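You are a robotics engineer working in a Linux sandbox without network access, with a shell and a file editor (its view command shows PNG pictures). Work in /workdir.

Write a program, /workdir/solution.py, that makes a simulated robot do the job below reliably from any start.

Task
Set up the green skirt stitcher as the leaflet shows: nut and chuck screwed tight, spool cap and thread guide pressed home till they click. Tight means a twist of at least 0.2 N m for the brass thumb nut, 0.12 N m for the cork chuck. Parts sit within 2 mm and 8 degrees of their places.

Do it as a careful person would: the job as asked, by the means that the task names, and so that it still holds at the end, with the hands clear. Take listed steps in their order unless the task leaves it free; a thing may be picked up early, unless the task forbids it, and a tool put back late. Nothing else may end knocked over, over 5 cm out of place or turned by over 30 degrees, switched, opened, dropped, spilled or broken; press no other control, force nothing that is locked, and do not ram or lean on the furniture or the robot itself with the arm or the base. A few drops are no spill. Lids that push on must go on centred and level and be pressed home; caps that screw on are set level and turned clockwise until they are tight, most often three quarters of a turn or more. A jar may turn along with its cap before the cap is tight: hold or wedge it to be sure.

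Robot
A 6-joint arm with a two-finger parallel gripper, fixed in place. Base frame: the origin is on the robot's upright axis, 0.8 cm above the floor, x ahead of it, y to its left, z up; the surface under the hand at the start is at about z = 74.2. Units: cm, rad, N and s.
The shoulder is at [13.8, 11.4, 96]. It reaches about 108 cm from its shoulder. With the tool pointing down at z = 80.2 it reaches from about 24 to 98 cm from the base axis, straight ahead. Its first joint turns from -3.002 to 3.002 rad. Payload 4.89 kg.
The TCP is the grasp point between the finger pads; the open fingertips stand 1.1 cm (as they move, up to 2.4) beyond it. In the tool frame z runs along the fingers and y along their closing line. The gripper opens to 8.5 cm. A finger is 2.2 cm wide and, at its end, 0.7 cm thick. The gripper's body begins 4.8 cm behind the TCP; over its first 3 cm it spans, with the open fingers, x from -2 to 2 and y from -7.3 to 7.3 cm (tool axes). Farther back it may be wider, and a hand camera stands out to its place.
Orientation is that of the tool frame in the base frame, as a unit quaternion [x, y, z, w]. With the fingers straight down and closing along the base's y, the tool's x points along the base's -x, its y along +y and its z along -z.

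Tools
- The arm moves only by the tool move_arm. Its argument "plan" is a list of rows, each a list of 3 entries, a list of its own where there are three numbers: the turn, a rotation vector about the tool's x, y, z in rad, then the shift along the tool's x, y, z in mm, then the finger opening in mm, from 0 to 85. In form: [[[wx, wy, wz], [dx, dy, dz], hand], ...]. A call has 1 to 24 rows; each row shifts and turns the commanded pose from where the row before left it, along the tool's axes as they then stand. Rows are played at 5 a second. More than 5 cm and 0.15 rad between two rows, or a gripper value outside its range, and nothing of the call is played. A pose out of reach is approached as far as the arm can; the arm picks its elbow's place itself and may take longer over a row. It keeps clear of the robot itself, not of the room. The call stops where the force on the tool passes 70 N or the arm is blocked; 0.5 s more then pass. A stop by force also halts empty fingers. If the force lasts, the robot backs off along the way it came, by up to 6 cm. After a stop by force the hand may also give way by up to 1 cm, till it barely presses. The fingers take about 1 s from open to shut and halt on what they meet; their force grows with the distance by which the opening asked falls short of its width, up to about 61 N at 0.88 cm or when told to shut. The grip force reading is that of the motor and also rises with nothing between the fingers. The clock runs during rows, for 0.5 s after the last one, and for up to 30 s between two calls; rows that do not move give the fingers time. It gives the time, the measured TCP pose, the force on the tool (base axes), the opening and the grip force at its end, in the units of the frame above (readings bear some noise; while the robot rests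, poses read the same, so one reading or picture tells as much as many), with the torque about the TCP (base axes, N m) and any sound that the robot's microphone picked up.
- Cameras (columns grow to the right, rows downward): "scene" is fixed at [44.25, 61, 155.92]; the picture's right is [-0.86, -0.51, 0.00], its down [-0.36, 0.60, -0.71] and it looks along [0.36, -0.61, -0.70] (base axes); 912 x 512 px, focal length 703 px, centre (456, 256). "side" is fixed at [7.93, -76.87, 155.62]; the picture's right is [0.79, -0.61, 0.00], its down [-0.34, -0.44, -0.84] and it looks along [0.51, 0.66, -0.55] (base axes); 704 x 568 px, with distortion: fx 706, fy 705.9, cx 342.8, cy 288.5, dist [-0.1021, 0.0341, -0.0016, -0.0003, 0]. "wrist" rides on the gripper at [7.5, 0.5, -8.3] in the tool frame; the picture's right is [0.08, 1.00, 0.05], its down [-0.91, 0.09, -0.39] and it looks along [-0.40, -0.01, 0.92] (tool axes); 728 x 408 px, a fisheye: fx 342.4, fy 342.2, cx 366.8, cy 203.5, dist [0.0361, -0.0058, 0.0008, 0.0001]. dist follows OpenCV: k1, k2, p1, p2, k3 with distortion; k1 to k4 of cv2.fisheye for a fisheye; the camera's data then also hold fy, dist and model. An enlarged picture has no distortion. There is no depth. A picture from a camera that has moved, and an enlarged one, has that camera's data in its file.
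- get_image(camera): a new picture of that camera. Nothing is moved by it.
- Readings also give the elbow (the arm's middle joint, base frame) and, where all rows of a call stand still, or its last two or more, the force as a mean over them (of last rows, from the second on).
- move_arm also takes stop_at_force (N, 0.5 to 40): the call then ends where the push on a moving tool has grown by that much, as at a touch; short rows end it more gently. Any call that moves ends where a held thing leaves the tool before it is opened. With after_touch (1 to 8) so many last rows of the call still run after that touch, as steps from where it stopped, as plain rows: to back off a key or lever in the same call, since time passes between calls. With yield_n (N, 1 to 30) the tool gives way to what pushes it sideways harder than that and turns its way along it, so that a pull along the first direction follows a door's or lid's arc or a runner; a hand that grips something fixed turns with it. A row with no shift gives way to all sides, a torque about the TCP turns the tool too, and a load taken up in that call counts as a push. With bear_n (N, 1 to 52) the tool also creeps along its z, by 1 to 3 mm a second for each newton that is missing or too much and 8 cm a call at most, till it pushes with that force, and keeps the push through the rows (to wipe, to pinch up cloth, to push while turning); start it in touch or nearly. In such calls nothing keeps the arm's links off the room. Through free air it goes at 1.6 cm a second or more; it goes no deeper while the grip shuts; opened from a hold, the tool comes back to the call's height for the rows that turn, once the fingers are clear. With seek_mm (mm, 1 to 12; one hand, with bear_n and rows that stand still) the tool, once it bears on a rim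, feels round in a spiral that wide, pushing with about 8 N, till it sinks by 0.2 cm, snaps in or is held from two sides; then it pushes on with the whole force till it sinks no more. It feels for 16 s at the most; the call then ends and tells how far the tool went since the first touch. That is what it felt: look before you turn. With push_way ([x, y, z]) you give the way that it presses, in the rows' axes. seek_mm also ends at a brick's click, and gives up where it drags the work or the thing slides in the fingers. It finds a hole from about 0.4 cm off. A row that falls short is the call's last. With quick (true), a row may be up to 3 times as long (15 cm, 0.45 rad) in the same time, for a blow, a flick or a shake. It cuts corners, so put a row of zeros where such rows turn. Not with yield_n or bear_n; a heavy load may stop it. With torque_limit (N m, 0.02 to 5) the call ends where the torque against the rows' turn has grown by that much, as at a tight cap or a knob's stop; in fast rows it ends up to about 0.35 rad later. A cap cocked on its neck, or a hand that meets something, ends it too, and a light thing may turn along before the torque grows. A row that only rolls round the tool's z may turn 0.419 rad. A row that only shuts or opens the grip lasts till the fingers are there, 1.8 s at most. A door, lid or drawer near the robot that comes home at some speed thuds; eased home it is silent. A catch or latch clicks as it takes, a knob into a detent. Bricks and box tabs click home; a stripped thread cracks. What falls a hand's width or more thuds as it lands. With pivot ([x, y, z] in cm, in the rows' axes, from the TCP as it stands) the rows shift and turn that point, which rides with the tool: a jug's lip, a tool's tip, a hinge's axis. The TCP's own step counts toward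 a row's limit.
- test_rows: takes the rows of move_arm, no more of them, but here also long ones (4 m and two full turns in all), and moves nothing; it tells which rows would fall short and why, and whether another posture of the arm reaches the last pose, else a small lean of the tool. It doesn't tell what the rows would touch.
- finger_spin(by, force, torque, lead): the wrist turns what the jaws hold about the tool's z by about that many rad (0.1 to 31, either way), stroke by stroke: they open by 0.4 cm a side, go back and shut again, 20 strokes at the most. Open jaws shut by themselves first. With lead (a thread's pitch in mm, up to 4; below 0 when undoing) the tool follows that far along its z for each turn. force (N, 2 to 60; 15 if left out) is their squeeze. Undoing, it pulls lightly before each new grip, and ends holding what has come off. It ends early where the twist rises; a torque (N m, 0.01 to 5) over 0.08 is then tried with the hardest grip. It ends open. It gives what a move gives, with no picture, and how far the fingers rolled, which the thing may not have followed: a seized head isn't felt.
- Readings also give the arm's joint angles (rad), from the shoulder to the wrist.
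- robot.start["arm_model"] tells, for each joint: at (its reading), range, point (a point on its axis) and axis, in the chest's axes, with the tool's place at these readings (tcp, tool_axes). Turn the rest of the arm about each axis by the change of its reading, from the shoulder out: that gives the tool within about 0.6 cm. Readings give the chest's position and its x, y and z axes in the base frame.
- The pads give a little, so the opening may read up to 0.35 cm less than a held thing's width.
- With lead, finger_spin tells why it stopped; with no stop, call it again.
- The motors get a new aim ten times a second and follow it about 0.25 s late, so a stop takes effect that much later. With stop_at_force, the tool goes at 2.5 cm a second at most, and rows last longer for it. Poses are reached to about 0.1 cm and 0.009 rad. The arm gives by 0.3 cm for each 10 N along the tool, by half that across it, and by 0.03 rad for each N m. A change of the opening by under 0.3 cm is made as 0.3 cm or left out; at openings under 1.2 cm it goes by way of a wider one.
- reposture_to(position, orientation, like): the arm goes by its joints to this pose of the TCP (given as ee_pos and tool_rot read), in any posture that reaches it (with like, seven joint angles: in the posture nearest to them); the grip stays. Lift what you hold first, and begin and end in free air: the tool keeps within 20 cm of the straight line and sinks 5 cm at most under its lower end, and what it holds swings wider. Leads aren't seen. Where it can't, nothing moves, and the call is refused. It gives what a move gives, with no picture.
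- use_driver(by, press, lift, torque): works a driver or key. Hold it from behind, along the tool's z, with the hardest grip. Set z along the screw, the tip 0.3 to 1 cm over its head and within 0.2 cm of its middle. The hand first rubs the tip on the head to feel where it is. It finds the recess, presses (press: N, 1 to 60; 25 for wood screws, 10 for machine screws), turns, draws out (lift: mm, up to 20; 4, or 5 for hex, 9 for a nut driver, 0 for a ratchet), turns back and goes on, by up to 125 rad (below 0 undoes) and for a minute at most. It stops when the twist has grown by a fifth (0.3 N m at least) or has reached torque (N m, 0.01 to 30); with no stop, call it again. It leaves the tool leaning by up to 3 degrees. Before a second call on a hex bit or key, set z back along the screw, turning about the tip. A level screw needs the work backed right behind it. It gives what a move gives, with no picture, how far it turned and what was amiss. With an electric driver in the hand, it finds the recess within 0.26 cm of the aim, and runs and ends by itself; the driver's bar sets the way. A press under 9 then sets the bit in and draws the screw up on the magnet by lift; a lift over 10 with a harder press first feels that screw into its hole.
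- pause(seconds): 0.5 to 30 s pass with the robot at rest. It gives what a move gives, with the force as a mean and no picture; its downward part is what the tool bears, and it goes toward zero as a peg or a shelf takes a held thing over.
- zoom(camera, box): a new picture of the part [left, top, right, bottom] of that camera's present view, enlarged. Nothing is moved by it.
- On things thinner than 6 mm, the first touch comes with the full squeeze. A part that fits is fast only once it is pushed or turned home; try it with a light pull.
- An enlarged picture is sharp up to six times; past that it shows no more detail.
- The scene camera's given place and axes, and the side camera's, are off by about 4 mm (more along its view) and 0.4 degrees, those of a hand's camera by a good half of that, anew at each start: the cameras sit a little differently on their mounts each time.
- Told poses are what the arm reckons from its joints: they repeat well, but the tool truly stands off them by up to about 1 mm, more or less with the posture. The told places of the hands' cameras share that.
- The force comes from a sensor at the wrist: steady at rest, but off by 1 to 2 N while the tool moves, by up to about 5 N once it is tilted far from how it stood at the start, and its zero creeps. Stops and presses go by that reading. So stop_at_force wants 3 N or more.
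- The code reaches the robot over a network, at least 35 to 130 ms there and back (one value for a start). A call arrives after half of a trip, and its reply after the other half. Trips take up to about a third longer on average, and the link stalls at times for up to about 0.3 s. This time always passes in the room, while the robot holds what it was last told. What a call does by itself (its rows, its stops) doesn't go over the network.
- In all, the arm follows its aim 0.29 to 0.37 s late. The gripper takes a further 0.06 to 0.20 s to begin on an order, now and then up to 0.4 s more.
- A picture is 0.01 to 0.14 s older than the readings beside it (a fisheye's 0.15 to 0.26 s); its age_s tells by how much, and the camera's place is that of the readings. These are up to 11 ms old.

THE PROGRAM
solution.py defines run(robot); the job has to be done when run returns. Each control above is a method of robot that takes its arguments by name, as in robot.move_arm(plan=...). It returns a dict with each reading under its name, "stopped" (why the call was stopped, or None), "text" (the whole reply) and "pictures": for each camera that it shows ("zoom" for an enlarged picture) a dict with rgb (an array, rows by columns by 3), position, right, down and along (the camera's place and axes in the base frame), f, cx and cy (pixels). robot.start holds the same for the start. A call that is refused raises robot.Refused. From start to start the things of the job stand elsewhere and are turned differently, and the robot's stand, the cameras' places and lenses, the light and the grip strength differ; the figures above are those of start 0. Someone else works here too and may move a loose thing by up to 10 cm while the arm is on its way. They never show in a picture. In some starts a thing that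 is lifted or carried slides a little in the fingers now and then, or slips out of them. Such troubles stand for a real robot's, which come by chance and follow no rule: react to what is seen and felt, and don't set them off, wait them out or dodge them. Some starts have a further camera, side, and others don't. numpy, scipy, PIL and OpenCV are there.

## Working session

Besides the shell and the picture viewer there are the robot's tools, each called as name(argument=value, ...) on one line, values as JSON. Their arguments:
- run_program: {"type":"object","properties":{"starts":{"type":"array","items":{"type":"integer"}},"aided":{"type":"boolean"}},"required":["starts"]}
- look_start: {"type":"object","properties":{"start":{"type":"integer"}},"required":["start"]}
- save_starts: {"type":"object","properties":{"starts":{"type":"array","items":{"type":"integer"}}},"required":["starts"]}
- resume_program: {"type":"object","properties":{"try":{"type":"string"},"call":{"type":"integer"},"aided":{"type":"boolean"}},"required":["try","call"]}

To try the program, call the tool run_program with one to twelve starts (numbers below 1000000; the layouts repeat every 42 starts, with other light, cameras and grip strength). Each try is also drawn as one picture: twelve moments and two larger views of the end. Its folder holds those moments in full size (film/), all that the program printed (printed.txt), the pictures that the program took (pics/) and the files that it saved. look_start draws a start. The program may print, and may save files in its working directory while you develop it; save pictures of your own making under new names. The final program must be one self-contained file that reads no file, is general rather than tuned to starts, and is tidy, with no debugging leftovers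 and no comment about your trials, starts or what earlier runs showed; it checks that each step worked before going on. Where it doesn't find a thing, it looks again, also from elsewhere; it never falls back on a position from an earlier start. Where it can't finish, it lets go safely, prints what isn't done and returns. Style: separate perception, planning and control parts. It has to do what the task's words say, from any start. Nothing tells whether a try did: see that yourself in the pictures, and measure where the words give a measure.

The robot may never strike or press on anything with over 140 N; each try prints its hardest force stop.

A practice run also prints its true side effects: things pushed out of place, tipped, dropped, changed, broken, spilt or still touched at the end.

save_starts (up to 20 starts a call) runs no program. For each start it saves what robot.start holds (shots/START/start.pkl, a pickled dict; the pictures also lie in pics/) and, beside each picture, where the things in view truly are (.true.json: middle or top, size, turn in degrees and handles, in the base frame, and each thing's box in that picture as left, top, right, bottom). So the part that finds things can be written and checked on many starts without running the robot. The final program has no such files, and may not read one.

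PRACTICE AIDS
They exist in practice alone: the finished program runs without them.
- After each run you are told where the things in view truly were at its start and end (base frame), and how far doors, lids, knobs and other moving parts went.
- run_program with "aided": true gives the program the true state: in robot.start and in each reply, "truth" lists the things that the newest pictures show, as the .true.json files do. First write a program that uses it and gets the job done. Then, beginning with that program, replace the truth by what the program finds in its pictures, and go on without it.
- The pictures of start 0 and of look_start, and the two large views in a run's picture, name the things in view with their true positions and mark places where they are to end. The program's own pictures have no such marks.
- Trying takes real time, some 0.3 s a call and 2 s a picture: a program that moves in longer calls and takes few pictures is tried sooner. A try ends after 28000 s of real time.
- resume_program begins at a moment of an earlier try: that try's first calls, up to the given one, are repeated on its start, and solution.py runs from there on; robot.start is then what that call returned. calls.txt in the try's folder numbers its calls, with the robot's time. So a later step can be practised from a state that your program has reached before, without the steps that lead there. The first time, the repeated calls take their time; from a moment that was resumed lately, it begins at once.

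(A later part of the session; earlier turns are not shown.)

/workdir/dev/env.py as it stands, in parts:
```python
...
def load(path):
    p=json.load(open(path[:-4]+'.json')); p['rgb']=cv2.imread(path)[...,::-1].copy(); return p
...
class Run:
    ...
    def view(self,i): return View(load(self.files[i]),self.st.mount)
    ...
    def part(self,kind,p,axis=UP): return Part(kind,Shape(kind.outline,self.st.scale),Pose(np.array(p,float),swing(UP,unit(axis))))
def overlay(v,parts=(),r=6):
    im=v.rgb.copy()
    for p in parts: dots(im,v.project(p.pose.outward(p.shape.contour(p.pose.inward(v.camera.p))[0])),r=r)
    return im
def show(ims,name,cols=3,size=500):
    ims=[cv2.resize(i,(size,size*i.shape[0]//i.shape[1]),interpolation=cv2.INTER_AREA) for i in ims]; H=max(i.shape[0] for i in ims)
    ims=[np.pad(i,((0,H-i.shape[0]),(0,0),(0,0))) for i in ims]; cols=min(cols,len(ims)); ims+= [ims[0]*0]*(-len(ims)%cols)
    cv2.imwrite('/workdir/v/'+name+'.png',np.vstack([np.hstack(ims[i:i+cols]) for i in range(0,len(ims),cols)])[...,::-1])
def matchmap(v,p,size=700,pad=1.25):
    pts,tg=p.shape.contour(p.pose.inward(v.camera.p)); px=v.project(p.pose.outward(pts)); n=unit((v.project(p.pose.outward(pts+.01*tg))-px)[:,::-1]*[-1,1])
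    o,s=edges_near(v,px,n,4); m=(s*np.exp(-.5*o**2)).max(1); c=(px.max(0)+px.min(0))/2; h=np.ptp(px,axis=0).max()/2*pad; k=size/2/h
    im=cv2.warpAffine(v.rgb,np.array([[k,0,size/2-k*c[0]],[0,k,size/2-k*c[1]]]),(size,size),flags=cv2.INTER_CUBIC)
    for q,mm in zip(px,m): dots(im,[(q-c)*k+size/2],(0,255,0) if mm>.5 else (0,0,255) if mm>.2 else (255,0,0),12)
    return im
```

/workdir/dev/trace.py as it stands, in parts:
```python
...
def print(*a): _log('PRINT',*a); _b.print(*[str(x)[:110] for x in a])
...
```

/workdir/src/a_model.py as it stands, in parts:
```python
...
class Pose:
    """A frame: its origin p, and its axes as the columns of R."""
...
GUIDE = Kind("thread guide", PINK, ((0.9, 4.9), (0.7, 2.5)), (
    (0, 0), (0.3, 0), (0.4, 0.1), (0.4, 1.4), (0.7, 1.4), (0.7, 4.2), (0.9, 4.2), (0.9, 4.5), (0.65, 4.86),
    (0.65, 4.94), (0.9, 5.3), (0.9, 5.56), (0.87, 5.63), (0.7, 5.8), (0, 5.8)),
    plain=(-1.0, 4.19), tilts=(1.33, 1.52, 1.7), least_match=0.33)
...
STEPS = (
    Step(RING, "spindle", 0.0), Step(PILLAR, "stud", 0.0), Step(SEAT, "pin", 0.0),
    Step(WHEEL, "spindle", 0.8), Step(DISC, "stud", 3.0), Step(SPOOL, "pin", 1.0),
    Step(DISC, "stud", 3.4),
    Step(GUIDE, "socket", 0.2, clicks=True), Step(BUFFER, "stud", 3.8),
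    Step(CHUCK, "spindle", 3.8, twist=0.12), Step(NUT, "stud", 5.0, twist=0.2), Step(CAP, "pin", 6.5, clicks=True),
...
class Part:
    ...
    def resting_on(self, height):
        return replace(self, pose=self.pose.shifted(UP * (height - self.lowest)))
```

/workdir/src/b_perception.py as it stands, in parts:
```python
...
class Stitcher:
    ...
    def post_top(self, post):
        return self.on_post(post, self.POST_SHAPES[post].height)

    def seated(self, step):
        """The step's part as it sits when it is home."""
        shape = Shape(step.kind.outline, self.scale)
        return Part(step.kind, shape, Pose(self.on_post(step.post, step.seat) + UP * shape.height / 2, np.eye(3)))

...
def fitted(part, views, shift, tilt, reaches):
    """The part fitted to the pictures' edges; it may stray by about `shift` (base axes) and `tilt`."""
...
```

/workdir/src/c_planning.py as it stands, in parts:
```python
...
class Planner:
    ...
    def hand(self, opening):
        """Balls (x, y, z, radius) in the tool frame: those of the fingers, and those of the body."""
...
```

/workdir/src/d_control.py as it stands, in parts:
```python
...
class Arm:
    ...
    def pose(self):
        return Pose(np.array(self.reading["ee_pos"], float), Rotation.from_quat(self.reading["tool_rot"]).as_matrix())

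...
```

run_program(starts=[6,7,10,11,12,15,16,17,18,53], aided=true)

```text
start 6: the program ran to its end; ended at 1048 s after 526 calls; force stops 0; side effects: none; picture: runs/020_start6/film.png
truly, at the start (base frame, cm): spool seat middle [45.9, 37.3, 74.5], turned -4.0 degrees; thread spool middle [75.3, 41.6, 76.6], turned -39.0 degrees; brass pillar middle [69.2, 34.1, 75.4], turned -19.0 degrees; tension disc middle [51.6, 15.8, 75.9], turned -70.0 degrees; tension disc middle [52.6, 9.9, 75.9], turned 92.0 degrees; tension buffer middle [65.2, 3.8, 74.6], turned 176.0 degrees; bronze ring middle [53.9, 65.0, 74.4], turned 119.0 degrees; hand wheel middle [69.6, 56.3, 75.4], turned 164.0 degrees; spool cap middle [73.9, 75.2, 74.7], turned 172.0 degrees; brass thumb nut middle [76.9, 6.6, 74.7], turned -95.0 degrees; thread guide middle [81.3, 22.1, 74.7], turned -65.0 degrees; cork chuck middle [44.7, 57.5, 75.3], turned -163.0 degrees; yellow disc middle [46.4, -5.2, 76.1], turned 93.0 degrees; steel washer middle [54.1, -4.8, 76.0], turned 93.0 degrees; peg board middle [54.7, -4.8, 75.3], turned -87.0 degrees; red disc middle [61.8, -4.5, 76.1], turned 93.0 degrees
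truly, at the end (base frame, cm): spool seat middle [59.7, 47.9, 76.0], turned 4.0 degrees; thread spool middle [59.6, 47.9, 79.0], turned -31.0 degrees; brass pillar middle [60.8, 41.6, 76.9], turned -17.0 degrees; tension disc middle [60.8, 41.6, 78.5], turned -42.0 degrees; tension disc middle [60.8, 41.6, 78.8], turned 125.0 degrees; tension buffer middle [60.8, 41.6, 79.6], turned 178.0 degrees; bronze ring middle [63.1, 29.5, 75.9], turned 77.0 degrees; hand wheel middle [63.1, 29.5, 77.6], turned 151.0 degrees; spool cap middle [59.6, 47.9, 82.3], turned 162.0 degrees; brass thumb nut middle [60.8, 41.6, 80.8], turned -172.0 degrees; thread guide middle [63.4, 36.6, 78.4], turned -30.0 degrees; cork chuck middle [63.1, 29.6, 80.3], turned 163.0 degrees; parts board middle [59.0, 14.0, 75.2], turned -80.0 degrees; leaflet middle [92.7, 46.2, 87.3], turned -78.0 degrees; orange wheel middle [49.6, 73.8, 75.8], turned -71.0 degrees
The stitcher is set up.

start 7: the program ran to its end; ended at 1017 s after 497 calls; force stops 0; side effects: none; picture: runs/020_start7/film.png
truly, at the start (base frame, cm): spool seat middle [81.2, 61.7, 75.9], turned 52.0 degrees; thread spool middle [62.3, 42.0, 78.1], turned -100.0 degrees; brass pillar middle [70.0, 21.9, 76.9], turned 107.0 degrees; tension disc middle [72.7, 14.3, 77.4], turned 106.0 degrees; tension disc middle [74.6, 8.4, 77.4], turned -58.0 degrees; tension buffer middle [83.9, 12.3, 76.8], turned -137.0 degrees; bronze ring middle [85.0, 43.3, 75.8], turned -97.0 degrees; hand wheel middle [72.4, 69.9, 76.9], turned 119.0 degrees; spool cap middle [51.8, 44.8, 76.2], turned 50.0 degrees; brass thumb nut middle [90.5, 26.5, 76.2], turned 68.0 degrees; thread guide middle [67.9, 30.8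, 76.2], turned 0.0 degrees; cork chuck middle [64.4, 61.8, 76.8], turned 169.0 degrees; yellow disc middle [67.1, -2.9, 77.3], turned 105.0 degrees; steel washer middle [73.7, -1.1, 77.3], turned 105.0 degrees; rubber foot middle [57.3, -13.4, 76.7], turned 130.0 degrees; peg board middle [74.3, -1.0, 76.6], turned -75.0 degrees
truly, at the end (base frame, cm): spool seat middle [74.1, 47.8, 77.5], turned 30.0 degrees; thread spool middle [74.1, 47.8, 80.7], turned -108.0 degrees; brass pillar middle [75.4, 41.3, 78.5], turned 126.0 degrees; tension disc middle [75.4, 41.2, 80.1], turned 166.0 degrees; tension disc middle [75.4, 41.2, 80.5], turned -34.0 degrees; tension buffer middle [75.5, 41.3, 81.3], turned -121.0 degrees; bronze ring middle [78.0, 28.6, 77.4], turned -104.0 degrees; hand wheel middle [78.0, 28.6, 79.3], turned 94.0 degrees; spool cap middle [74.1, 47.8, 84.1], turned 50.0 degrees; brass thumb nut middle [75.4, 41.3, 82.6], turned -158.0 degrees; thread guide middle [78.2, 36.1, 80.1], turned -75.0 degrees; cork chuck middle [78.0, 28.6, 82.1], turned 140.0 degrees; parts board middle [80.6, 13.6, 76.7], turned -72.0 degrees; leaflet middle [105.6, 49.3, 87.8], turned -76.0 degrees; red disc middle [80.3, 0.7, 77.3], turned 105.0 degrees; steel washer middle [73.7, -1.1, 77.3], turned 105.0 degrees
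The stitcher is set up.

start 10: the program ran to its end; ended at 998 s after 495 calls; force stops 0; side effects: none; picture: runs/020_start10/film.png
truly, at the start (base frame, cm): spool seat middle [66.3, 31.6, 75.3], turned -129.0 degrees; thread spool middle [54.6, 66.2, 77.4], turned -65.0 degrees; brass pillar middle [88.3, 23.7, 76.3], turned -167.0 degrees; tension disc middle [64.6, 8.8, 76.7], turned -58.0 degrees; tension disc middle [66.2, 3.0, 76.7], turned 98.0 degrees; tension buffer middle [71.7, 10.7, 76.2], turned 129.0 degrees; bronze ring middle [88.1, 29.4, 75.2], turned -33.0 degrees; hand wheel middle [50.9, 52.9, 76.3], turned -12.0 degrees; spool cap middle [91.2, 34.4, 75.6], turned 75.0 degrees; brass thumb nut middle [70.7, 3.8, 76.3], turned -101.0 degrees; thread guide middle [81.5, 17.2, 75.6], turned 65.0 degrees; cork chuck middle [71.7, 64.3, 76.1], turned 1.0 degrees; parts board middle [72.2, 7.8, 76.0], turned -74.0 degrees; yellow disc middle [64.2, -7.6, 76.7], turned 74.0 degrees
truly, at the end (base frame, cm): spool seat middle [72.9, 43.7, 76.8], turned -98.0 degrees; thread spool middle [73.0, 43.8, 79.9], turned -77.0 degrees; brass pillar middle [73.9, 37.4, 77.8], turned -157.0 degrees; tension disc middle [73.9, 37.4, 79.7], turned -26.0 degrees; tension disc middle [73.9, 37.4, 79.4], turned 91.0 degrees; tension buffer middle [73.9, 37.4, 80.5], turned 110.0 degrees; bronze ring middle [75.6, 25.2, 76.7], turned -36.0 degrees; hand wheel middle [75.7, 25.2, 78.5], turned -41.0 degrees; spool cap middle [73.0, 43.8, 83.2], turned 49.0 degrees; brass thumb nut middle [73.9, 37.4, 81.8], turned 13.0 degrees; thread guide middle [76.2, 32.3, 79.3], turned 89.0 degrees; cork chuck middle [75.6, 25.2, 81.3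], turned 126.0 degrees; parts board middle [72.2, 7.8, 76.0], turned -74.0 degrees; leaflet middle [107.0, 38.4, 88.7], turned -82.0 degrees
The stitcher is set up.

start 11: the program ran to its end; ended at 1477 s after 928 calls; force stops 0; side effects: none; picture: runs/020_start11/film.png
truly, at the start (base frame, cm): spool seat middle [88.3, 41.1, 74.6], turned -69.0 degrees; thread spool middle [60.8, 32.2, 76.9], turned -130.0 degrees; brass pillar middle [72.9, -3.1, 76.5], turned -55.0 degrees; tension disc middle [66.4, 7.7, 76.2], turned -122.0 degrees; tension disc middle [64.6, 1.3, 76.2], turned 79.0 degrees; tension buffer middle [47.5, 7.1, 74.7], turned -81.0 degrees; bronze ring middle [64.7, 23.5, 74.5], turned 28.0 degrees; hand wheel middle [86.2, 32.5, 75.7], turned -27.0 degrees; spool cap middle [74.6, 50.4, 74.9], turned 117.0 degrees; brass thumb nut middle [82.6, -11.1, 74.9], turned -15.0 degrees; thread guide middle [87.7, 4.6, 74.9], turned -18.0 degrees; cork chuck middle [51.8, 26.8, 75.5], turned 11.0 degrees
truly, at the end (base frame, cm): spool seat middle [76.2, 38.7, 76.3], turned -88.0 degrees; thread spool middle [76.2, 38.6, 79.6], turned -121.0 degrees; brass pillar middle [75.4, 31.8, 77.3], turned -27.0 degrees; tension disc middle [75.4, 31.8, 79.1], turned -105.0 degrees; tension disc middle [75.4, 31.7, 79.5], turned 109.0 degrees; tension buffer middle [47.5, 7.1, 74.7], turned -81.0 degrees; bronze ring middle [73.8, 18.3, 76.2], turned 3.0 degrees; hand wheel middle [73.8, 18.3, 78.1], turned -43.0 degrees; spool cap middle [74.6, 50.4, 74.9], turned 117.0 degrees; brass thumb nut middle [82.6, -11.1, 74.9], turned -15.0 degrees; thread guide middle [87.7, 4.6, 74.9], turned -18.0 degrees; cork chuck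 middle [51.8, 26.8, 75.5], turned 11.0 degrees; leaflet middle [105.1, 22.8, 87.4], turned -101.0 degrees; parts board middle [72.9, 2.3, 75.4], turned -106.0 degrees
bronze ring: a move ended early (stopped in row 3: the held thing left the tool; the commanded pose is now the
tension disc: it is no longer in its place
tension disc: it is no longer in its place
tension disc: it is no longer in its place
tension disc: it is no longer in its place
tension disc: it is no longer in its place
tension disc: a place can't be looked at
tension disc: a place can't be looked at
tension disc: a place can't be looked at
tension disc: a place can't be looked at
tension disc: a place can't be looked at
tension disc: it is no longer in its place
Stopped: the tension disc could not be brought home.
Not done: tension disc, thread guide, tension buffer, cork chuck, brass thumb nut, spool cap.

start 12: the program ran to its end; ended at 1396 s after 708 calls; force stops 0; side effects: none; picture: runs/020_start12/film.png
truly, at the start (base frame, cm): spool seat middle [69.6, 55.6, 76.2], turned -12.0 degrees; thread spool middle [65.6, 66.6, 78.3], turned 33.0 degrees; brass pillar middle [89.6, 27.1, 77.1], turned 150.0 degrees; tension disc middle [66.9, 21.1, 77.6], turned 120.0 degrees; tension disc middle [69.8, 15.9, 77.6], turned 117.0 degrees; tension buffer middle [56.6, 32.0, 76.3], turned 21.0 degrees; bronze ring middle [44.8, 52.4, 76.1], turned -51.0 degrees; hand wheel middle [77.2, 42.7, 77.1], turned 50.0 degrees; spool cap middle [78.1, 71.0, 76.4], turned 17.0 degrees; brass thumb nut middle [48.3, 14.4, 76.4], turned -39.0 degrees; thread guide middle [58.8, 16.1, 76.5], turned -127.0 degrees; cork chuck middle [49.9, 38.8, 77.0], turned -100.0 degrees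; yellow disc middle [57.1, 3.6, 77.7], turned 93.0 degrees; pink plume middle [59.4, -29.4, 82.7], turned -75.0 degrees; pink plume middle [65.4, -27.8, 82.7], turned -75.0 degrees; rubber foot middle [47.2, -10.1, 77.1], turned 76.0 degrees
truly, at the end (base frame, cm): spool seat middle [62.7, 52.0, 77.7], turned -27.0 degrees; thread spool middle [62.7, 51.9, 80.7], turned -157.0 degrees; brass pillar middle [64.2, 45.8, 78.6], turned 167.0 degrees; tension disc middle [64.2, 45.8, 80.6], turned 141.0 degrees; tension disc middle [64.2, 45.8, 80.2], turned 146.0 degrees; tension buffer middle [64.2, 45.8, 81.3], turned -18.0 degrees; bronze ring middle [67.1, 33.8, 77.6], turned -105.0 degrees; hand wheel middle [67.1, 33.9, 79.3], turned 42.0 degrees; spool cap middle [62.7, 52.0, 84.0], turned -5.0 degrees; brass thumb nut middle [64.2, 45.8, 82.6], turned -15.0 degrees; thread guide middle [67.0, 40.9, 80.1], turned -164.0 degrees; cork chuck middle [67.1, 33.8, 82.1], turned -124.0 degrees; parts board middle [74.5, 21.9, 76.9], turned -61.0 degrees; leaflet middle [97.0, 50.0, 89.5], turned -76.0 degrees; steel washer middle [64.5, 4.0, 77.7], turned 93.0 degrees; red disc middle [72.0, 4.4, 77.7], turned 93.0 degrees
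thread spool: a move ended early (stopped in row 7: the held thing left the tool; the commanded pose is now th
The stitcher is set up.

start 15: the program ran to its end; ended at 971 s after 508 calls; force stops 0; side effects: none; picture: runs/020_start15/film.png
truly, at the start (base frame, cm): spool seat middle [81.8, 5.3, 74.6], turned -33.0 degrees; thread spool middle [63.9, 30.6, 77.0], turned -53.0 degrees; brass pillar middle [53.4, 9.4, 75.7], turned 35.0 degrees; tension disc middle [60.0, -10.7, 76.2], turned -95.0 degrees; tension disc middle [60.4, -17.4, 76.2], turned -93.0 degrees; tension buffer middle [86.0, -12.7, 74.7], turned 84.0 degrees; bronze ring middle [54.9, 15.1, 74.5], turned 1.0 degrees; hand wheel middle [78.0, 31.7, 75.7], turned -49.0 degrees; spool cap middle [81.1, 11.7, 74.9], turned 2.0 degrees; brass thumb nut middle [90.2, -1.7, 74.9], turned 116.0 degrees; thread guide middle [64.6, -12.5, 75.8], turned -125.0 degrees; cork chuck middle [61.0, 3.1, 75.5], turned -118.0 degrees
truly, at the end (base frame, cm): spool seat middle [74.7, 22.9, 76.3], turned -14.0 degrees; thread spool middle [74.7, 22.9, 79.7], turned -69.0 degrees; brass pillar middle [73.3, 15.9, 77.4], turned 42.0 degrees; tension disc middle [73.3, 15.9, 79.1], turned -146.0 degrees; tension disc middle [73.3, 15.9, 79.6], turned -63.0 degrees; tension buffer middle [73.2, 15.9, 80.4], turned 101.0 degrees; bronze ring middle [70.5, 2.3, 76.2], turned -13.0 degrees; hand wheel middle [70.6, 2.4, 78.2], turned -79.0 degrees; spool cap middle [74.7, 22.9, 83.4], turned 17.0 degrees; brass thumb nut middle [73.3, 15.9, 81.8], turned 109.0 degrees; thread guide middle [73.8, 9.6, 79.0], turned 165.0 degrees; cork chuck middle [70.6, 2.3, 81.3], turned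 62.0 degrees; parts board middle [68.1, -13.5, 75.4], turned -86.0 degrees; leaflet middle [104.7, 5.4, 87.2], turned -101.0 degrees
The stitcher is set up.

start 16: the program ran to its end; ended at 1017 s after 497 calls; force stops 0; side effects: none; picture: runs/020_start16/film.png
truly, at the start (base frame, cm): spool seat middle [82.3, 3.8, 75.5], turned -92.0 degrees; thread spool middle [87.4, 12.7, 77.9], turned 95.0 degrees; brass pillar middle [87.0, -17.6, 76.6], turned 47.0 degrees; tension disc middle [63.2, -5.4, 77.1], turned 82.0 degrees; tension disc middle [62.0, -12.1, 77.1], turned 69.0 degrees; tension buffer middle [87.6, -12.6, 75.6], turned -26.0 degrees; bronze ring middle [88.4, 26.4, 75.4], turned 129.0 degrees; hand wheel middle [72.9, 39.8, 76.6], turned 82.0 degrees; spool cap middle [84.2, 34.9, 75.8], turned 156.0 degrees; brass thumb nut middle [89.4, 2.3, 75.8], turned -172.0 degrees; thread guide middle [89.3, -6.3, 75.8], turned 26.0 degrees; cork chuck middle [59.3, 6.0, 76.4], turned -50.0 degrees; yellow disc middle [46.5, -21.7, 77.0], turned 59.0 degrees; rubber foot middle [42.9, -30.8, 76.3], turned 64.0 degrees; steel washer middle [52.8, -25.4, 76.9], turned 59.0 degrees; feather holder middle [36.7, -37.3, 76.3], turned -135.0 degrees
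truly, at the end (base frame, cm): spool seat middle [75.8, 23.9, 77.2], turned -72.0 degrees; thread spool middle [75.8, 23.9, 80.6], turned 103.0 degrees; brass pillar middle [74.6, 16.9, 78.2], turned 150.0 degrees; tension disc middle [74.6, 16.9, 80.0], turned 98.0 degrees; tension disc middle [74.7, 16.9, 80.4], turned 99.0 degrees; tension buffer middle [74.6, 16.9, 81.3], turned -9.0 degrees; bronze ring middle [72.3, 3.3, 77.1], turned 106.0 degrees; hand wheel middle [72.3, 3.2, 79.1], turned 47.0 degrees; spool cap middle [75.8, 23.9, 84.3], turned 145.0 degrees; brass thumb nut middle [74.6, 16.9, 82.7], turned -59.0 degrees; thread guide middle [75.4, 10.6, 79.9], turned 165.0 degrees; cork chuck middle [72.3, 3.2, 82.1], turned 6.0 degrees; parts board middle [70.4, -10.2, 76.3], turned -100.0 degrees; leaflet middle [106.3, 7.2, 87.9], turned -100.0 degrees; orange wheel middle [76.6, 51.1, 76.8], turned -155.0 degrees
The stitcher is set up.

start 17: the program ran to its end; ended at 1044 s after 564 calls; force stops 0; side effects: none; picture: runs/020_start17/film.png
truly, at the start (base frame, cm): spool seat middle [78.3, 61.8, 74.8], turned -77.0 degrees; thread spool middle [56.5, 36.6, 76.9], turned -46.0 degrees; brass pillar middle [62.3, 26.8, 75.8], turned -94.0 degrees; tension disc middle [62.4, 5.9, 76.2], turned -96.0 degrees; tension disc middle [60.7, 0.2, 76.2], turned 86.0 degrees; tension buffer middle [85.8, 7.7, 74.9], turned 89.0 degrees; bronze ring middle [71.4, 50.4, 74.7], turned 124.0 degrees; hand wheel middle [85.0, 49.7, 75.8], turned -25.0 degrees; spool cap middle [51.0, 50.3, 75.1], turned 105.0 degrees; brass thumb nut middle [60.2, 16.8, 75.1], turned 117.0 degrees; thread guide middle [88.2, 14.1, 75.1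], turned -54.0 degrees; cork chuck middle [83.9, 42.2, 75.6], turned -112.0 degrees
truly, at the end (base frame, cm): spool seat middle [72.1, 33.9, 76.3], turned -127.0 degrees; thread spool middle [72.1, 33.9, 79.3], turned -53.0 degrees; brass pillar middle [72.5, 27.6, 77.2], turned -99.0 degrees; tension disc middle [72.5, 27.6, 78.8], turned -73.0 degrees; tension disc middle [72.5, 27.6, 79.2], turned 117.0 degrees; tension buffer middle [72.5, 27.6, 79.9], turned 122.0 degrees; bronze ring middle [73.2, 15.4, 76.2], turned 55.0 degrees; hand wheel middle [73.3, 15.4, 78.0], turned -46.0 degrees; spool cap middle [72.1, 33.9, 82.6], turned 90.0 degrees; brass thumb nut middle [72.5, 27.6, 81.2], turned 4.0 degrees; thread guide middle [74.4, 22.3, 78.7], turned -167.0 degrees; cork chuck middle [73.3, 15.4, 80.7], turned 119.0 degrees; parts board middle [68.2, 1.1, 75.5], turned -106.0 degrees; leaflet middle [105.8, 23.8, 88.4], turned -87.0 degrees; red disc middle [67.1, -13.8, 76.2], turned 106.0 degrees
thread spool: it is no longer in its place
thread guide: the fingers did not close on the part
thread guide: the fingers did not close on the part
The stitcher is set up.

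start 18: the program ran to its end; ended at 5735 s after 3468 calls; force stops 0; side effects: none; picture: runs/020_start18/film.png
truly, at the start (base frame, cm): spool seat middle [72.3, 20.9, 74.7], turned -49.0 degrees; thread spool middle [103.9, 32.5, 76.8], turned -157.0 degrees; brass pillar middle [90.4, 2.2, 75.6], turned 103.0 degrees; tension disc middle [71.7, -5.6, 76.1], turned 75.0 degrees; tension disc middle [68.5, -10.8, 76.1], turned 50.0 degrees; tension buffer middle [96.1, 4.8, 74.8], turned 140.0 degrees; bronze ring middle [102.8, 15.7, 74.6], turned 142.0 degrees; hand wheel middle [89.6, 35.6, 75.6], turned -53.0 degrees; spool cap middle [84.6, 42.8, 74.9], turned -47.0 degrees; brass thumb nut middle [74.5, 8.5, 74.9], turned 110.0 degrees; thread guide middle [69.8, 1.8, 74.9], turned 102.0 degrees; cork chuck middle [74.4, 26.4, 75.5], turned -149.0 degrees; parts board middle [76.2, -12.0, 75.4], turned -122.0 degrees
truly, at the end (base frame, cm): spool seat middle [87.7, 20.5, 76.2], turned -73.0 degrees; thread spool middle [87.7, 20.5, 79.3], turned -167.0 degrees; brass pillar middle [86.0, 14.3, 77.2], turned 111.0 degrees; tension disc middle [86.0, 14.3, 79.2], turned 62.0 degrees; tension disc middle [86.0, 14.3, 78.8], turned 34.0 degrees; tension buffer middle [96.1, 4.8, 74.8], turned 140.0 degrees; bronze ring middle [82.9, 2.0, 76.1], turned 121.0 degrees; hand wheel middle [82.9, 2.1, 77.9], turned -84.0 degrees; spool cap middle [84.6, 42.8, 74.9], turned -47.0 degrees; brass thumb nut middle [74.5, 8.5, 74.9], turned 110.0 degrees; thread guide middle [86.0, 9.1, 80.0], turned 168.0 degrees; cork chuck middle [74.4, 26.4, 75.5], turned -149.0 degrees; parts board middle [76.2, -12.0, 75.4], turned -122.0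 degrees; leaflet middle [116.2, 2.6, 88.1], turned -102.0 degrees
thread spool: it is no longer in its place
thread guide: it was not found
thread guide: it was not found
thread guide: it was not found
thread guide: it was not found
thread guide: it was not found
thread guide: it was not found
thread guide: it was not found
thread guide: it was not found
thread guide: it was not found
thread guide: it was not found
thread guide: it was not found
Stopped: the thread guide could not be brought home.
Not done: thread guide, tension buffer, cork chuck, brass thumb nut, spool cap.

start 53: the program ran to its end; ended at 996 s after 495 calls; force stops 0; side effects: none; picture: runs/020_start53/film.png
truly, at the start (base frame, cm): spool seat middle [88.3, 41.1, 74.6], turned -69.0 degrees; thread spool middle [60.8, 32.2, 76.9], turned -130.0 degrees; brass pillar middle [72.9, -3.1, 76.5], turned -55.0 degrees; tension disc middle [66.4, 7.7, 76.2], turned -122.0 degrees; tension disc middle [64.6, 1.3, 76.2], turned 79.0 degrees; tension buffer middle [47.5, 7.1, 74.7], turned -81.0 degrees; bronze ring middle [64.7, 23.5, 74.5], turned 28.0 degrees; hand wheel middle [86.2, 32.5, 75.7], turned -27.0 degrees; spool cap middle [74.6, 50.4, 74.9], turned 117.0 degrees; brass thumb nut middle [82.6, -11.1, 74.9], turned -15.0 degrees; thread guide middle [87.7, 4.7, 74.9], turned -18.0 degrees; cork chuck middle [51.8, 26.8, 75.5], turned 11.0 degrees
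truly, at the end (base frame, cm): spool seat middle [76.1, 38.7, 76.3], turned -86.0 degrees; thread spool middle [76.2, 38.7, 79.6], turned -130.0 degrees; brass pillar middle [75.4, 31.7, 77.3], turned -35.0 degrees; tension disc middle [75.4, 31.7, 79.5], turned -71.0 degrees; tension disc middle [75.4, 31.8, 79.1], turned 109.0 degrees; tension buffer middle [75.3, 31.8, 80.3], turned -53.0 degrees; bronze ring middle [73.8, 18.3, 76.2], turned 14.0 degrees; hand wheel middle [73.9, 18.3, 78.1], turned -36.0 degrees; spool cap middle [76.2, 38.7, 83.3], turned 109.0 degrees; brass thumb nut middle [75.4, 31.7, 81.7], turned 45.0 degrees; thread guide middle [76.4, 25.6, 79.0], turned -151.0 degrees; cork chuck middle [73.8, 18.3, 81.1], turned 6.0 degrees; leaflet middle [104.7, 22.9, 87.4], turned -101.0 degrees; parts board middle [72.9, 2.3, 75.4], turned -106.0 degrees
The stitcher is set up.
```

```bash
cd /workdir && export OMP_NUM_THREADS=1 && python dev/dig.py 20 | cut -c1-700; grep -h "< twist" runs/020*/log.txt | awk '{printf "%s ",$4}'
```

```text
## 020_start10
   602s spool: loc0.73 G(lean0.0 w3.57) again0.65 T(c0.08 lean0.0) hand0.56 post0.62(ERR -0.03 -0.04  0.18 0/0 @68) loc0.62(ERR -0.03 -0.04  0.18 0/0 @68)
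   684s guide: loc0.54 G(lean0.6 w1.69) again0.64 T(c1.29 lean0.9) hand0.66 post0.64 loc0.64 <snap F[-3.5 -0.6 10.7]> post0.79
   743s buffer: loc0.66 G(lean0.0 w1.69) again0.70 T(c0.09 lean0.0) hand0.31@86 post0.65 loc0.65
   782s chuck: loc0.61 G(lean0.2 w3.39) again0.57 T(c0.14 lean0.2) hand0.57 post0.62 loc0.62 spin15.8 twistFAIL post0.61
   893s nut: loc0.66 G(lean0.2 w2.50) again0.64 T(c0.14 lean0.2) hand0.58 post0.63 loc0.63 spin17.9 spin16.5 twistFAIL post0.63
   1091s cap: loc0.72 G(lean0.2 w2.63) again0.76 T(c0.14 lean0.2) hand0.67 post0.79 loc0.79 <snap F[-3.5 -2.1 41.2]> post0.73
    [1146s @108 The stitcher is set up.]
   mins {'loc': 0.54, 'again': 0.56, 'hand': 0.31, 'post': 0.57}
## 020_start11
   324s ring: loc0.71 G(lean0.0 w3.08) again0.73 T(c0.10 lean0.0) <stopped in row 3: the held thing left the tool; the commande F[-0.4  0.4  0. ]> [353s @36 bronze ring: a move ended early (stopped in row 3: the held thing left the tool; the commanded pose ] free loc0.70 G(lean0.0 w3.08) again0.73 T(c0.27 lean0.0) hand0.77 post0.64 loc0.64
   694s disc: loc0.70 G(lean0.0 w2.88) again0.72 T(c0.08 lean0.0) hand0.74 post:NONE@78 survey loc0.53(ERR 23.73 -1.33 -2.04 52/0 @99) G(lean0.8 w2.88) again:NONE@100 [857s @100 tension disc: it is no longer in its place] free loc0.53(ERR 23.58 -1.5  -1.82 51/0 @103) G(lean0.6 w2.88) again:NONE@104 [883s @104 tension disc: it is no longer in its place] free survey loc0.54(ERR 23.77 -1.37 -1.95 51/0 @122) G(lean0.8 w2.88) again:NONE@123 [980s @123 tension disc: it is no longer in its place] free survey survey loc0.54(ERR 23.87 -1.31 -2.11 52/0 @156) G(lean0.8 w2.88) again:NONE@157 [1169s @157 tension disc: it is no longer in its place] free loc0.54(ERR 23.79 -1.39 -1.9  51/0 @160) G(lean0.6 w
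    [1767s @270 Not done: tension disc, thread guide, tension buffer, cork chuck, brass thumb nut, spool cap.]
   mins {'loc': 0.53, 'again': 0.59, 'hand': 0.58, 'post': 0.6}
## 020_start12
   693s spool: loc0.75 G(lean0.0 w3.55) again0.70 T(c0.08 lean0.0) <thud, thud  stopped in row 7: the held thing left the tool;  F[ 0.6 -0.3  0.6]> [720s @66 thread spool: a move ended early (stopped in row 7: the held thing left the tool; the commanded pose] free survey loc0.57 G(lean0.8 w3.55) again0.50 T(c1.02 lean0.8) hand0.60(ERR  0.03 -0.    0.12 1/179 @77) post0.54(ERR 0.01 0.1  0.04 0/180 @78) loc0.54(ERR 0.01 0.1  0.04 0/180 @78)
   850s guide: survey survey survey survey survey survey survey survey survey survey survey survey survey survey survey survey survey survey survey loc0.64 G(lean0.8 w1.68) again0.65 T(c0.85 lean0.7) hand0.67 post0.65 loc0.65 <snap  stopped in row 11: the force on the tool changed by as F[ 0.9 -0.2  1.5]> post0.64
   1200s buffer: loc0.78 G(lean0.0 w1.68) again0.75 T(c0.08 lean0.0) hand0.32@153 post0.67 loc0.67
   1243s chuck: loc0.70 G(lean0.0 w3.36) again0.62 T(c0.08 lean0.0) hand0.56 post0.61 loc0.61 spin17.9 spin0.48 twistFAIL post0.60
   1387s nut: loc0.65 G(lean0.0 w2.48) again0.66 T(c0.08 lean0.0) hand0.73 post0.71 loc0.71 spin18.6 spin18.6 spin5.13 twistFAIL post0.68
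   1599s cap: loc0.80 G(lean0.6 w2.61) again0.71 T(c0.63 lean0.6) hand0.65 SEEK <snap  stopped in row 4: it sank and bears again, or is held  F[1.3 1.8 2.6]> post0.58 loc0.58 post0.73
    [1654s @175 The stitcher is set up.]
   mins {'loc': 0.54, 'again': 0.5, 'hand': 0.32, 'post': 0.54}
## 020_start15
   710s guide: loc0.69 G(lean0.6 w1.89) again0.63 T(c1.25 lean0.9) hand0.60 post0.70 loc0.70 <snap F[-2.8  1.7 44.2]> post0.81
   770s buffer: loc0.74 G(lean0.0 w1.89) again0.75 T(c0.08 lean0.0) hand0.37 SEEK <stopped in row 4: it sank and bears again, or is held from t F[0.  1.  1.8]> post0.67 loc0.67
   814s chuck: loc0.67 G(lean0.0 w3.78) again0.61 T(c0.08 lean0.0) hand0.54 post0.59 loc0.59 spin15.7 twistFAIL post0.60
   937s nut: loc0.65 G(lean0.0 w2.79) again0.61 T(c0.08 lean0.0) hand0.68 post0.69 loc0.69 spin18.5 spin12.6 twistFAIL post0.63
   1129s cap: loc0.82 G(lean0.0 w2.94) again0.80 T(c0.08 lean0.0) hand0.75 post0.85 loc0.85 <snap F[-1.3  1.9 21.4]> post0.71
    [1177s @108 The stitcher is set up.]
   mins {'loc': 0.55, 'again': 0.61, 'hand': 0.37, 'post': 0.55}
## 020_start16
   689s guide: loc0.74 G(lean0.6 w1.89) again0.70 T(c1.32 lean0.9) hand0.15@79(ERR -0.06 -0.58  0.04 1/1 @79) SEEK <snap  stopped in row 4: it sank and bears again, or is held  F[ 0.4 -1.9 -8.5]> post0.70 loc0.70 post0.77
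   757s buffer: loc0.77 G(lean0.0 w1.89) again0.77 T(c0.10 lean0.0) hand0.31@86 post0.64 loc0.64
   792s chuck: loc0.69 G(lean0.0 w3.79) again0.65 T(c0.08 lean0.0) hand0.53 post0.57 loc0.57 spin17.2 twistFAIL post0.58
   907s nut: loc0.62 G(lean0.0 w2.80) again0.60 T(c0.08 lean0.0) hand0.65 post0.62 loc0.62 spin18.5 spin17.0 twistFAIL post0.66
   1090s cap: loc0.88 G(lean0.0 w2.94) again0.83 T(c0.08 lean0.0) hand0.70 SEEK <stopped in row 4: it sank and bears again, or is held from t F[ 0.9 -0.1 -0.3]> post0.70 loc0.70 <snap F[-0.2 -0.5 22.5]> post0.63
    [1151s @108 The stitcher is set up.]
   mins {'loc': 0.57, 'again': 0.59, 'hand': 0.15, 'post': 0.57}
## 020_start17
   627s spool: loc0.72 G(lean0.0 w3.51) again:NONE@66 [644s @66 thread spool: it is no longer in its place] free loc0.71 G(lean0.0 w3.51) again0.68 T(c0.08 lean0.0) hand0.63 post0.64 loc0.64
   729s guide: loc0.67 G(lean0.6 w1.66) again0.66 [752s @82 thread guide: the fingers did not close on the part] free loc0.62 G(lean0.6 w1.66) again0.57 [776s @86 thread guide: the fingers did not close on the part] free loc0.67 G(lean0.6 w1.29) again0.69 T(c1.36 lean0.9) hand0.45 post0.55 loc0.55 <snap F[-1.5  0.  28.7]> post0.79
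   879s chuck: loc0.67 G(lean0.0 w3.33) again0.61 T(c0.08 lean0.0) hand0.56 post0.59 loc0.59 spin18.3 spin1.79 twistFAIL post0.60
   1007s nut: loc0.66 G(lean0.0 w2.46) again0.66 T(c0.08 lean0.0) hand0.69 post0.68 loc0.68 spin19.7 spin13.4 twistFAIL post0.73
   1217s cap: loc0.84 G(lean0.0 w2.59) again0.83 T(c0.08 lean0.0) hand0.73 post0.78 loc0.78 <snap F[-1.4 -0.2 28. ]> post0.75
    [1266s @120 The stitcher is set up.]
   mins {'loc': 0.55, 'again': 0.57, 'hand': 0.4, 'post': 0.55}
## 020_start18
   627s spool: loc0.70 G(lean0.6 w3.63) again:NONE@66 [646s @66 thread spool: it is no longer in its place] free loc0.67 G(lean0.4 w3.63) again0.63 T(c0.32 lean0.4) hand0.54 post0.57 loc0.57
   740s guide: loc0.62 G(lean0.6 w1.72) again0.62 T(c1.32 lean0.9) hand0.09@83(ERR  0.03 -0.48  0.11 0/2 @83) SEEK post:NONE@84 survey survey survey survey survey survey survey survey survey survey survey survey survey survey survey survey survey survey survey survey survey survey survey survey survey survey survey [1268s @177 thread guide: it was not found] free survey survey survey survey survey survey survey survey survey survey survey survey survey survey survey survey survey survey survey survey survey survey survey survey survey survey survey [1685s @273 thread guide: it was not found] free survey survey survey survey survey survey survey survey survey survey survey survey survey surve
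    [5783s @1116 Not done: thread guide, tension buffer, cork chuck, brass thumb nut, spool cap.]
   mins {'loc': 0.56, 'again': 0.59, 'hand': 0.09, 'post': 0.56}
## 020_start53
   680s spool: loc0.70 G(lean0.0 w3.91) again0.66 T(c0.08 lean0.0) hand0.59 post0.63(ERR 0.03 0.   0.18 0/0 @68) loc0.63(ERR 0.03 0.   0.18 0/0 @68)
   762s guide: loc0.65 G(lean0.6 w1.85) again0.55(ERR  0.07 -0.08  0.25 87/87 @78) T(c1.32 lean0.9) hand0.56 post0.66 loc0.66 <snap  stopped in row 11: the force on the tool changed by as F[-0.5  0.   0.8]> post0.78
   817s buffer: loc0.67 G(lean0.0 w1.85) again0.71 T(c0.10 lean0.0) hand0.45(ERR  0.21  0.03 -0.01 0/0 @86) post0.66 loc0.66
   856s chuck: loc0.66 G(lean0.0 w3.70) again0.57 T(c0.08 lean0.0) hand0.56 post0.52 loc0.52 spin18.3 spin0.31 twistFAIL post0.58
   983s nut: loc0.64 G(lean0.0 w2.74) again0.64 T(c0.08 lean0.0) hand0.68 post0.65 loc0.65 spin19.7 spin11.1 twistFAIL post0.72
   1167s cap: loc0.78 G(lean0.0 w2.88) again0.80 T(c0.08 lean0.0) hand0.72 post0.82 loc0.82 <snap F[-0.9 -1.6 12. ]> post0.77
    [1218s @108 The stitcher is set up.]
   mins {'loc': 0.52, 'again': 0.55, 'hand': 0.45, 'post': 0.52}
## 020_start6
   713s guide: loc0.66 G(lean0.6 w1.67) again0.70 T(c1.34 lean0.9) hand0.63 post0.60 loc0.60 <snap F[-3.7 -1.4 17.1]> post0.75
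   800s chuck: loc0.63 G(lean0.0 w3.35) again0.60 T(c0.08 lean0.0) hand0.59 post0.60 loc0.60 spin18.1 spin0.75 twistFAIL post0.57
   943s nut: loc0.67(ERR -0.01  0.    0.19 0/0 @97) G(lean0.0 w2.47) again0.65 T(c0.08 lean0.0) hand0.71 post0.67 loc0.67 spin18.6 spin18.6 spin2.11 twistFAIL post0.67
   1214s cap: loc0.76 G(lean0.6 w2.60) again0.71 T(c0.63 lean0.6) hand0.67 post0.65 loc0.65 <snap  stopped in row 11: the force on the tool changed by as F[-0.3  0.1 -0.1]> post0.78
    [1267s @108 The stitcher is set up.]
   mins {'loc': 0.56, 'again': 0.6, 'hand': 0.36, 'post': 0.56}
## 020_start7
   716s guide: loc0.54 G(lean0.8 w1.75) again0.62 T(c0.89 lean0.7) hand0.73 post0.70 loc0.70 <snap F[-3.  -2.3 27.5]> post0.79
   809s chuck: loc0.62 G(lean0.0 w3.51) again0.59 T(c0.08 lean0.0) hand0.54 post0.59 loc0.59 spin18.1 spin0.69 twistFAIL post0.60
   934s nut: loc0.67 G(lean0.0 w2.59) again0.63 T(c0.08 lean0.0) hand0.72 post0.63 loc0.63 spin18.5 spin18.5 spin5.00 twistFAIL post0.67
   1144s cap: loc0.88 G(lean0.0 w2.73) again0.77 T(c0.08 lean0.0) hand0.65 post0.85 loc0.85 <snap F[-1.2 -0.5 11.1]> post0.71
    [1191s @108 The stitcher is set up.]
   mins {'loc': 0.54, 'again': 0.59, 'hand': 0.39, 'post': 0.55}
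0.52 0.40 0.55 0.38 0.59 0.40 0.66 0.37 0.56 0.37 0.54 0.54 0.51 0.32 0.57 0.42 
```

```bash
cd /workdir/dev && grep -n twist dig.py; grep -n "pic 78" -B16 -A2 ../runs/020_start11/log.txt | cut -c1-200; cat > t13.py <<'E'
from env import *
R=Run(20,11); v=R.view(78); home=R.st.seated(STEPS[6]); print(home.pose.p,R.st.scale)
for h in np.arange(home.lowest, R.st.post_top('stud')[2], 0.5):
    p=fitted(home.resting_on(h), [v], [0.02, 0.02, 0.3], 0.01, (8, 4, 2, 2)); print((p.pose.p-home.pose.p).round(2),round(p.match,2))
ims=[v.rgb,matchmap(v,home,pad=2)]
for s,i in((18,83),(16,79)):
    R=Run(20,s); H=[h for h in pickle.load(open(R.d+'/hand.pkl','rb')) if h['pic']==i][0]
    p=replace(R.part(GUIDE,H['p']),pose=Pose(H['p'],H['R'])); ims.append(overlay(R.view(i),[p])); print(H['p'],H['R'][:,2],H['truth'])
    ims.append(R.view(i+1).rgb)
show(ims,'a',3,600)
E
OMP_NUM_THREADS=1 python t13.py
```

```text
35:        elif '< twist' in l and 'True' not in l: row+=' twistFAIL'; odd=True
412- 712   > close_on 2.88
413- 714    . move 2  t 503.8 [64.53, 1.39, 78.3] F [-1.2, 0.0, 3.2] Tz 0.02 w 2.88 30.5 j6 0.002   
414- 714   > thread Placing(c0.08 Pose([75.33 31.78 81.84] z[ 0.   -0.01 -1.  ] x[-0.95 -0.31 -0.  ]) rise4.2 True) tension disc
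415- 715    . move 2  t 504.9 [64.49, 1.34, 86.16] F [-0.6, 0.6, -0.2] Tz 0.0 w 2.88 30.7 j6 0.0   
416- 718    . move 11  t 507.9 [75.27, 31.83, 86.37] F [-0.9, 0.2, -0.7] Tz 0.0 w 2.88 30.4 j6 -0.065   
417- 719    . move 1  t 508.8 [75.37, 31.75, 86.08] F [-1.1, 0.5, -0.1] Tz 0.0 w 2.88 30.8 j6 -0.061   
418- 721    . pic 77
419- 722    = seen_in_hand  -> <disc [75.34 31.73 83.98] ax[0. 0. 1.] m0.74 ERR[-0.06 -0.07  0.08] tilt 0/0>
420- 724    . move 6 {'stop_at_force': 6.0} t 512.4 [75.28, 31.75, 84.72] F [-1.1, 0.7, 0.2] Tz 0.0 w 2.88 30.3 j6 -0.061   
421- 724    > lower 2.89
422- 727     . move 14 {'stop_at_force': 6.0} t 515.9 [75.33, 31.7, 81.83] F [-1.0, 0.6, -0.5] Tz 0.0 w 2.88 30.6 j6 -0.061   
423- 727    < lower 0.00
424- 727   < thread True
425- 728   . move 2  t 517.2 [75.33, 31.7, 81.83] F [-0.9, 0.7, -0.3] Tz 0.01 w 3.97 0.1 j6 -0.061   
426- 728   . move 2  t 518.3 [75.31, 31.7, 84.84] F [-0.8, 0.6, 0.0] Tz -0.02 w 3.97 0.0 j6 -0.061   
427- 728   > locate tension disc
428: 730    . pic 78
429- 730    = found_on_post  -> None
430- 731    . move 1  t 520.7 [75.3, 31.7, 86.21] F [-0.9, 0.6, -0.2] Tz 0.01 w 3.97 0.1 j6 -0.061   
[75.30580901 31.7070584  79.53577811] 1.0277644634348082
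[ 0.   -0.01 -0.03] 0.28
[-0.    0.    0.25] 0.15
[ 0.   -0.    0.98] 0.07
[-0.    0.    1.58] 0.04
[-0.    0.    1.96] 0.05
[ 0.   -0.    2.55] 0.04
[86.22777403  8.415317   81.6499409 ] [-0.00385902  0.00147169  0.99999147] [{'name': 'thread guide', 'centre': [86.2, 8.9, 81.5], 'size': [1.7, 1.7, 5.5], 'yaw': 162.0, 'tilt': 2, 'foot_top_z': [78.7, 84.3]}]
[75.43814052 10.62001783 82.8516684 ] [-0.00137535 -0.00500534  0.99998653] [{'name': 'thread guide', 'centre': [75.5, 11.2, 82.9], 'size': [1.9, 1.9, 6.1], 'yaw': 165.0, 'tilt': 1, 'foot_top_z': [79.9, 86.0]}]
```

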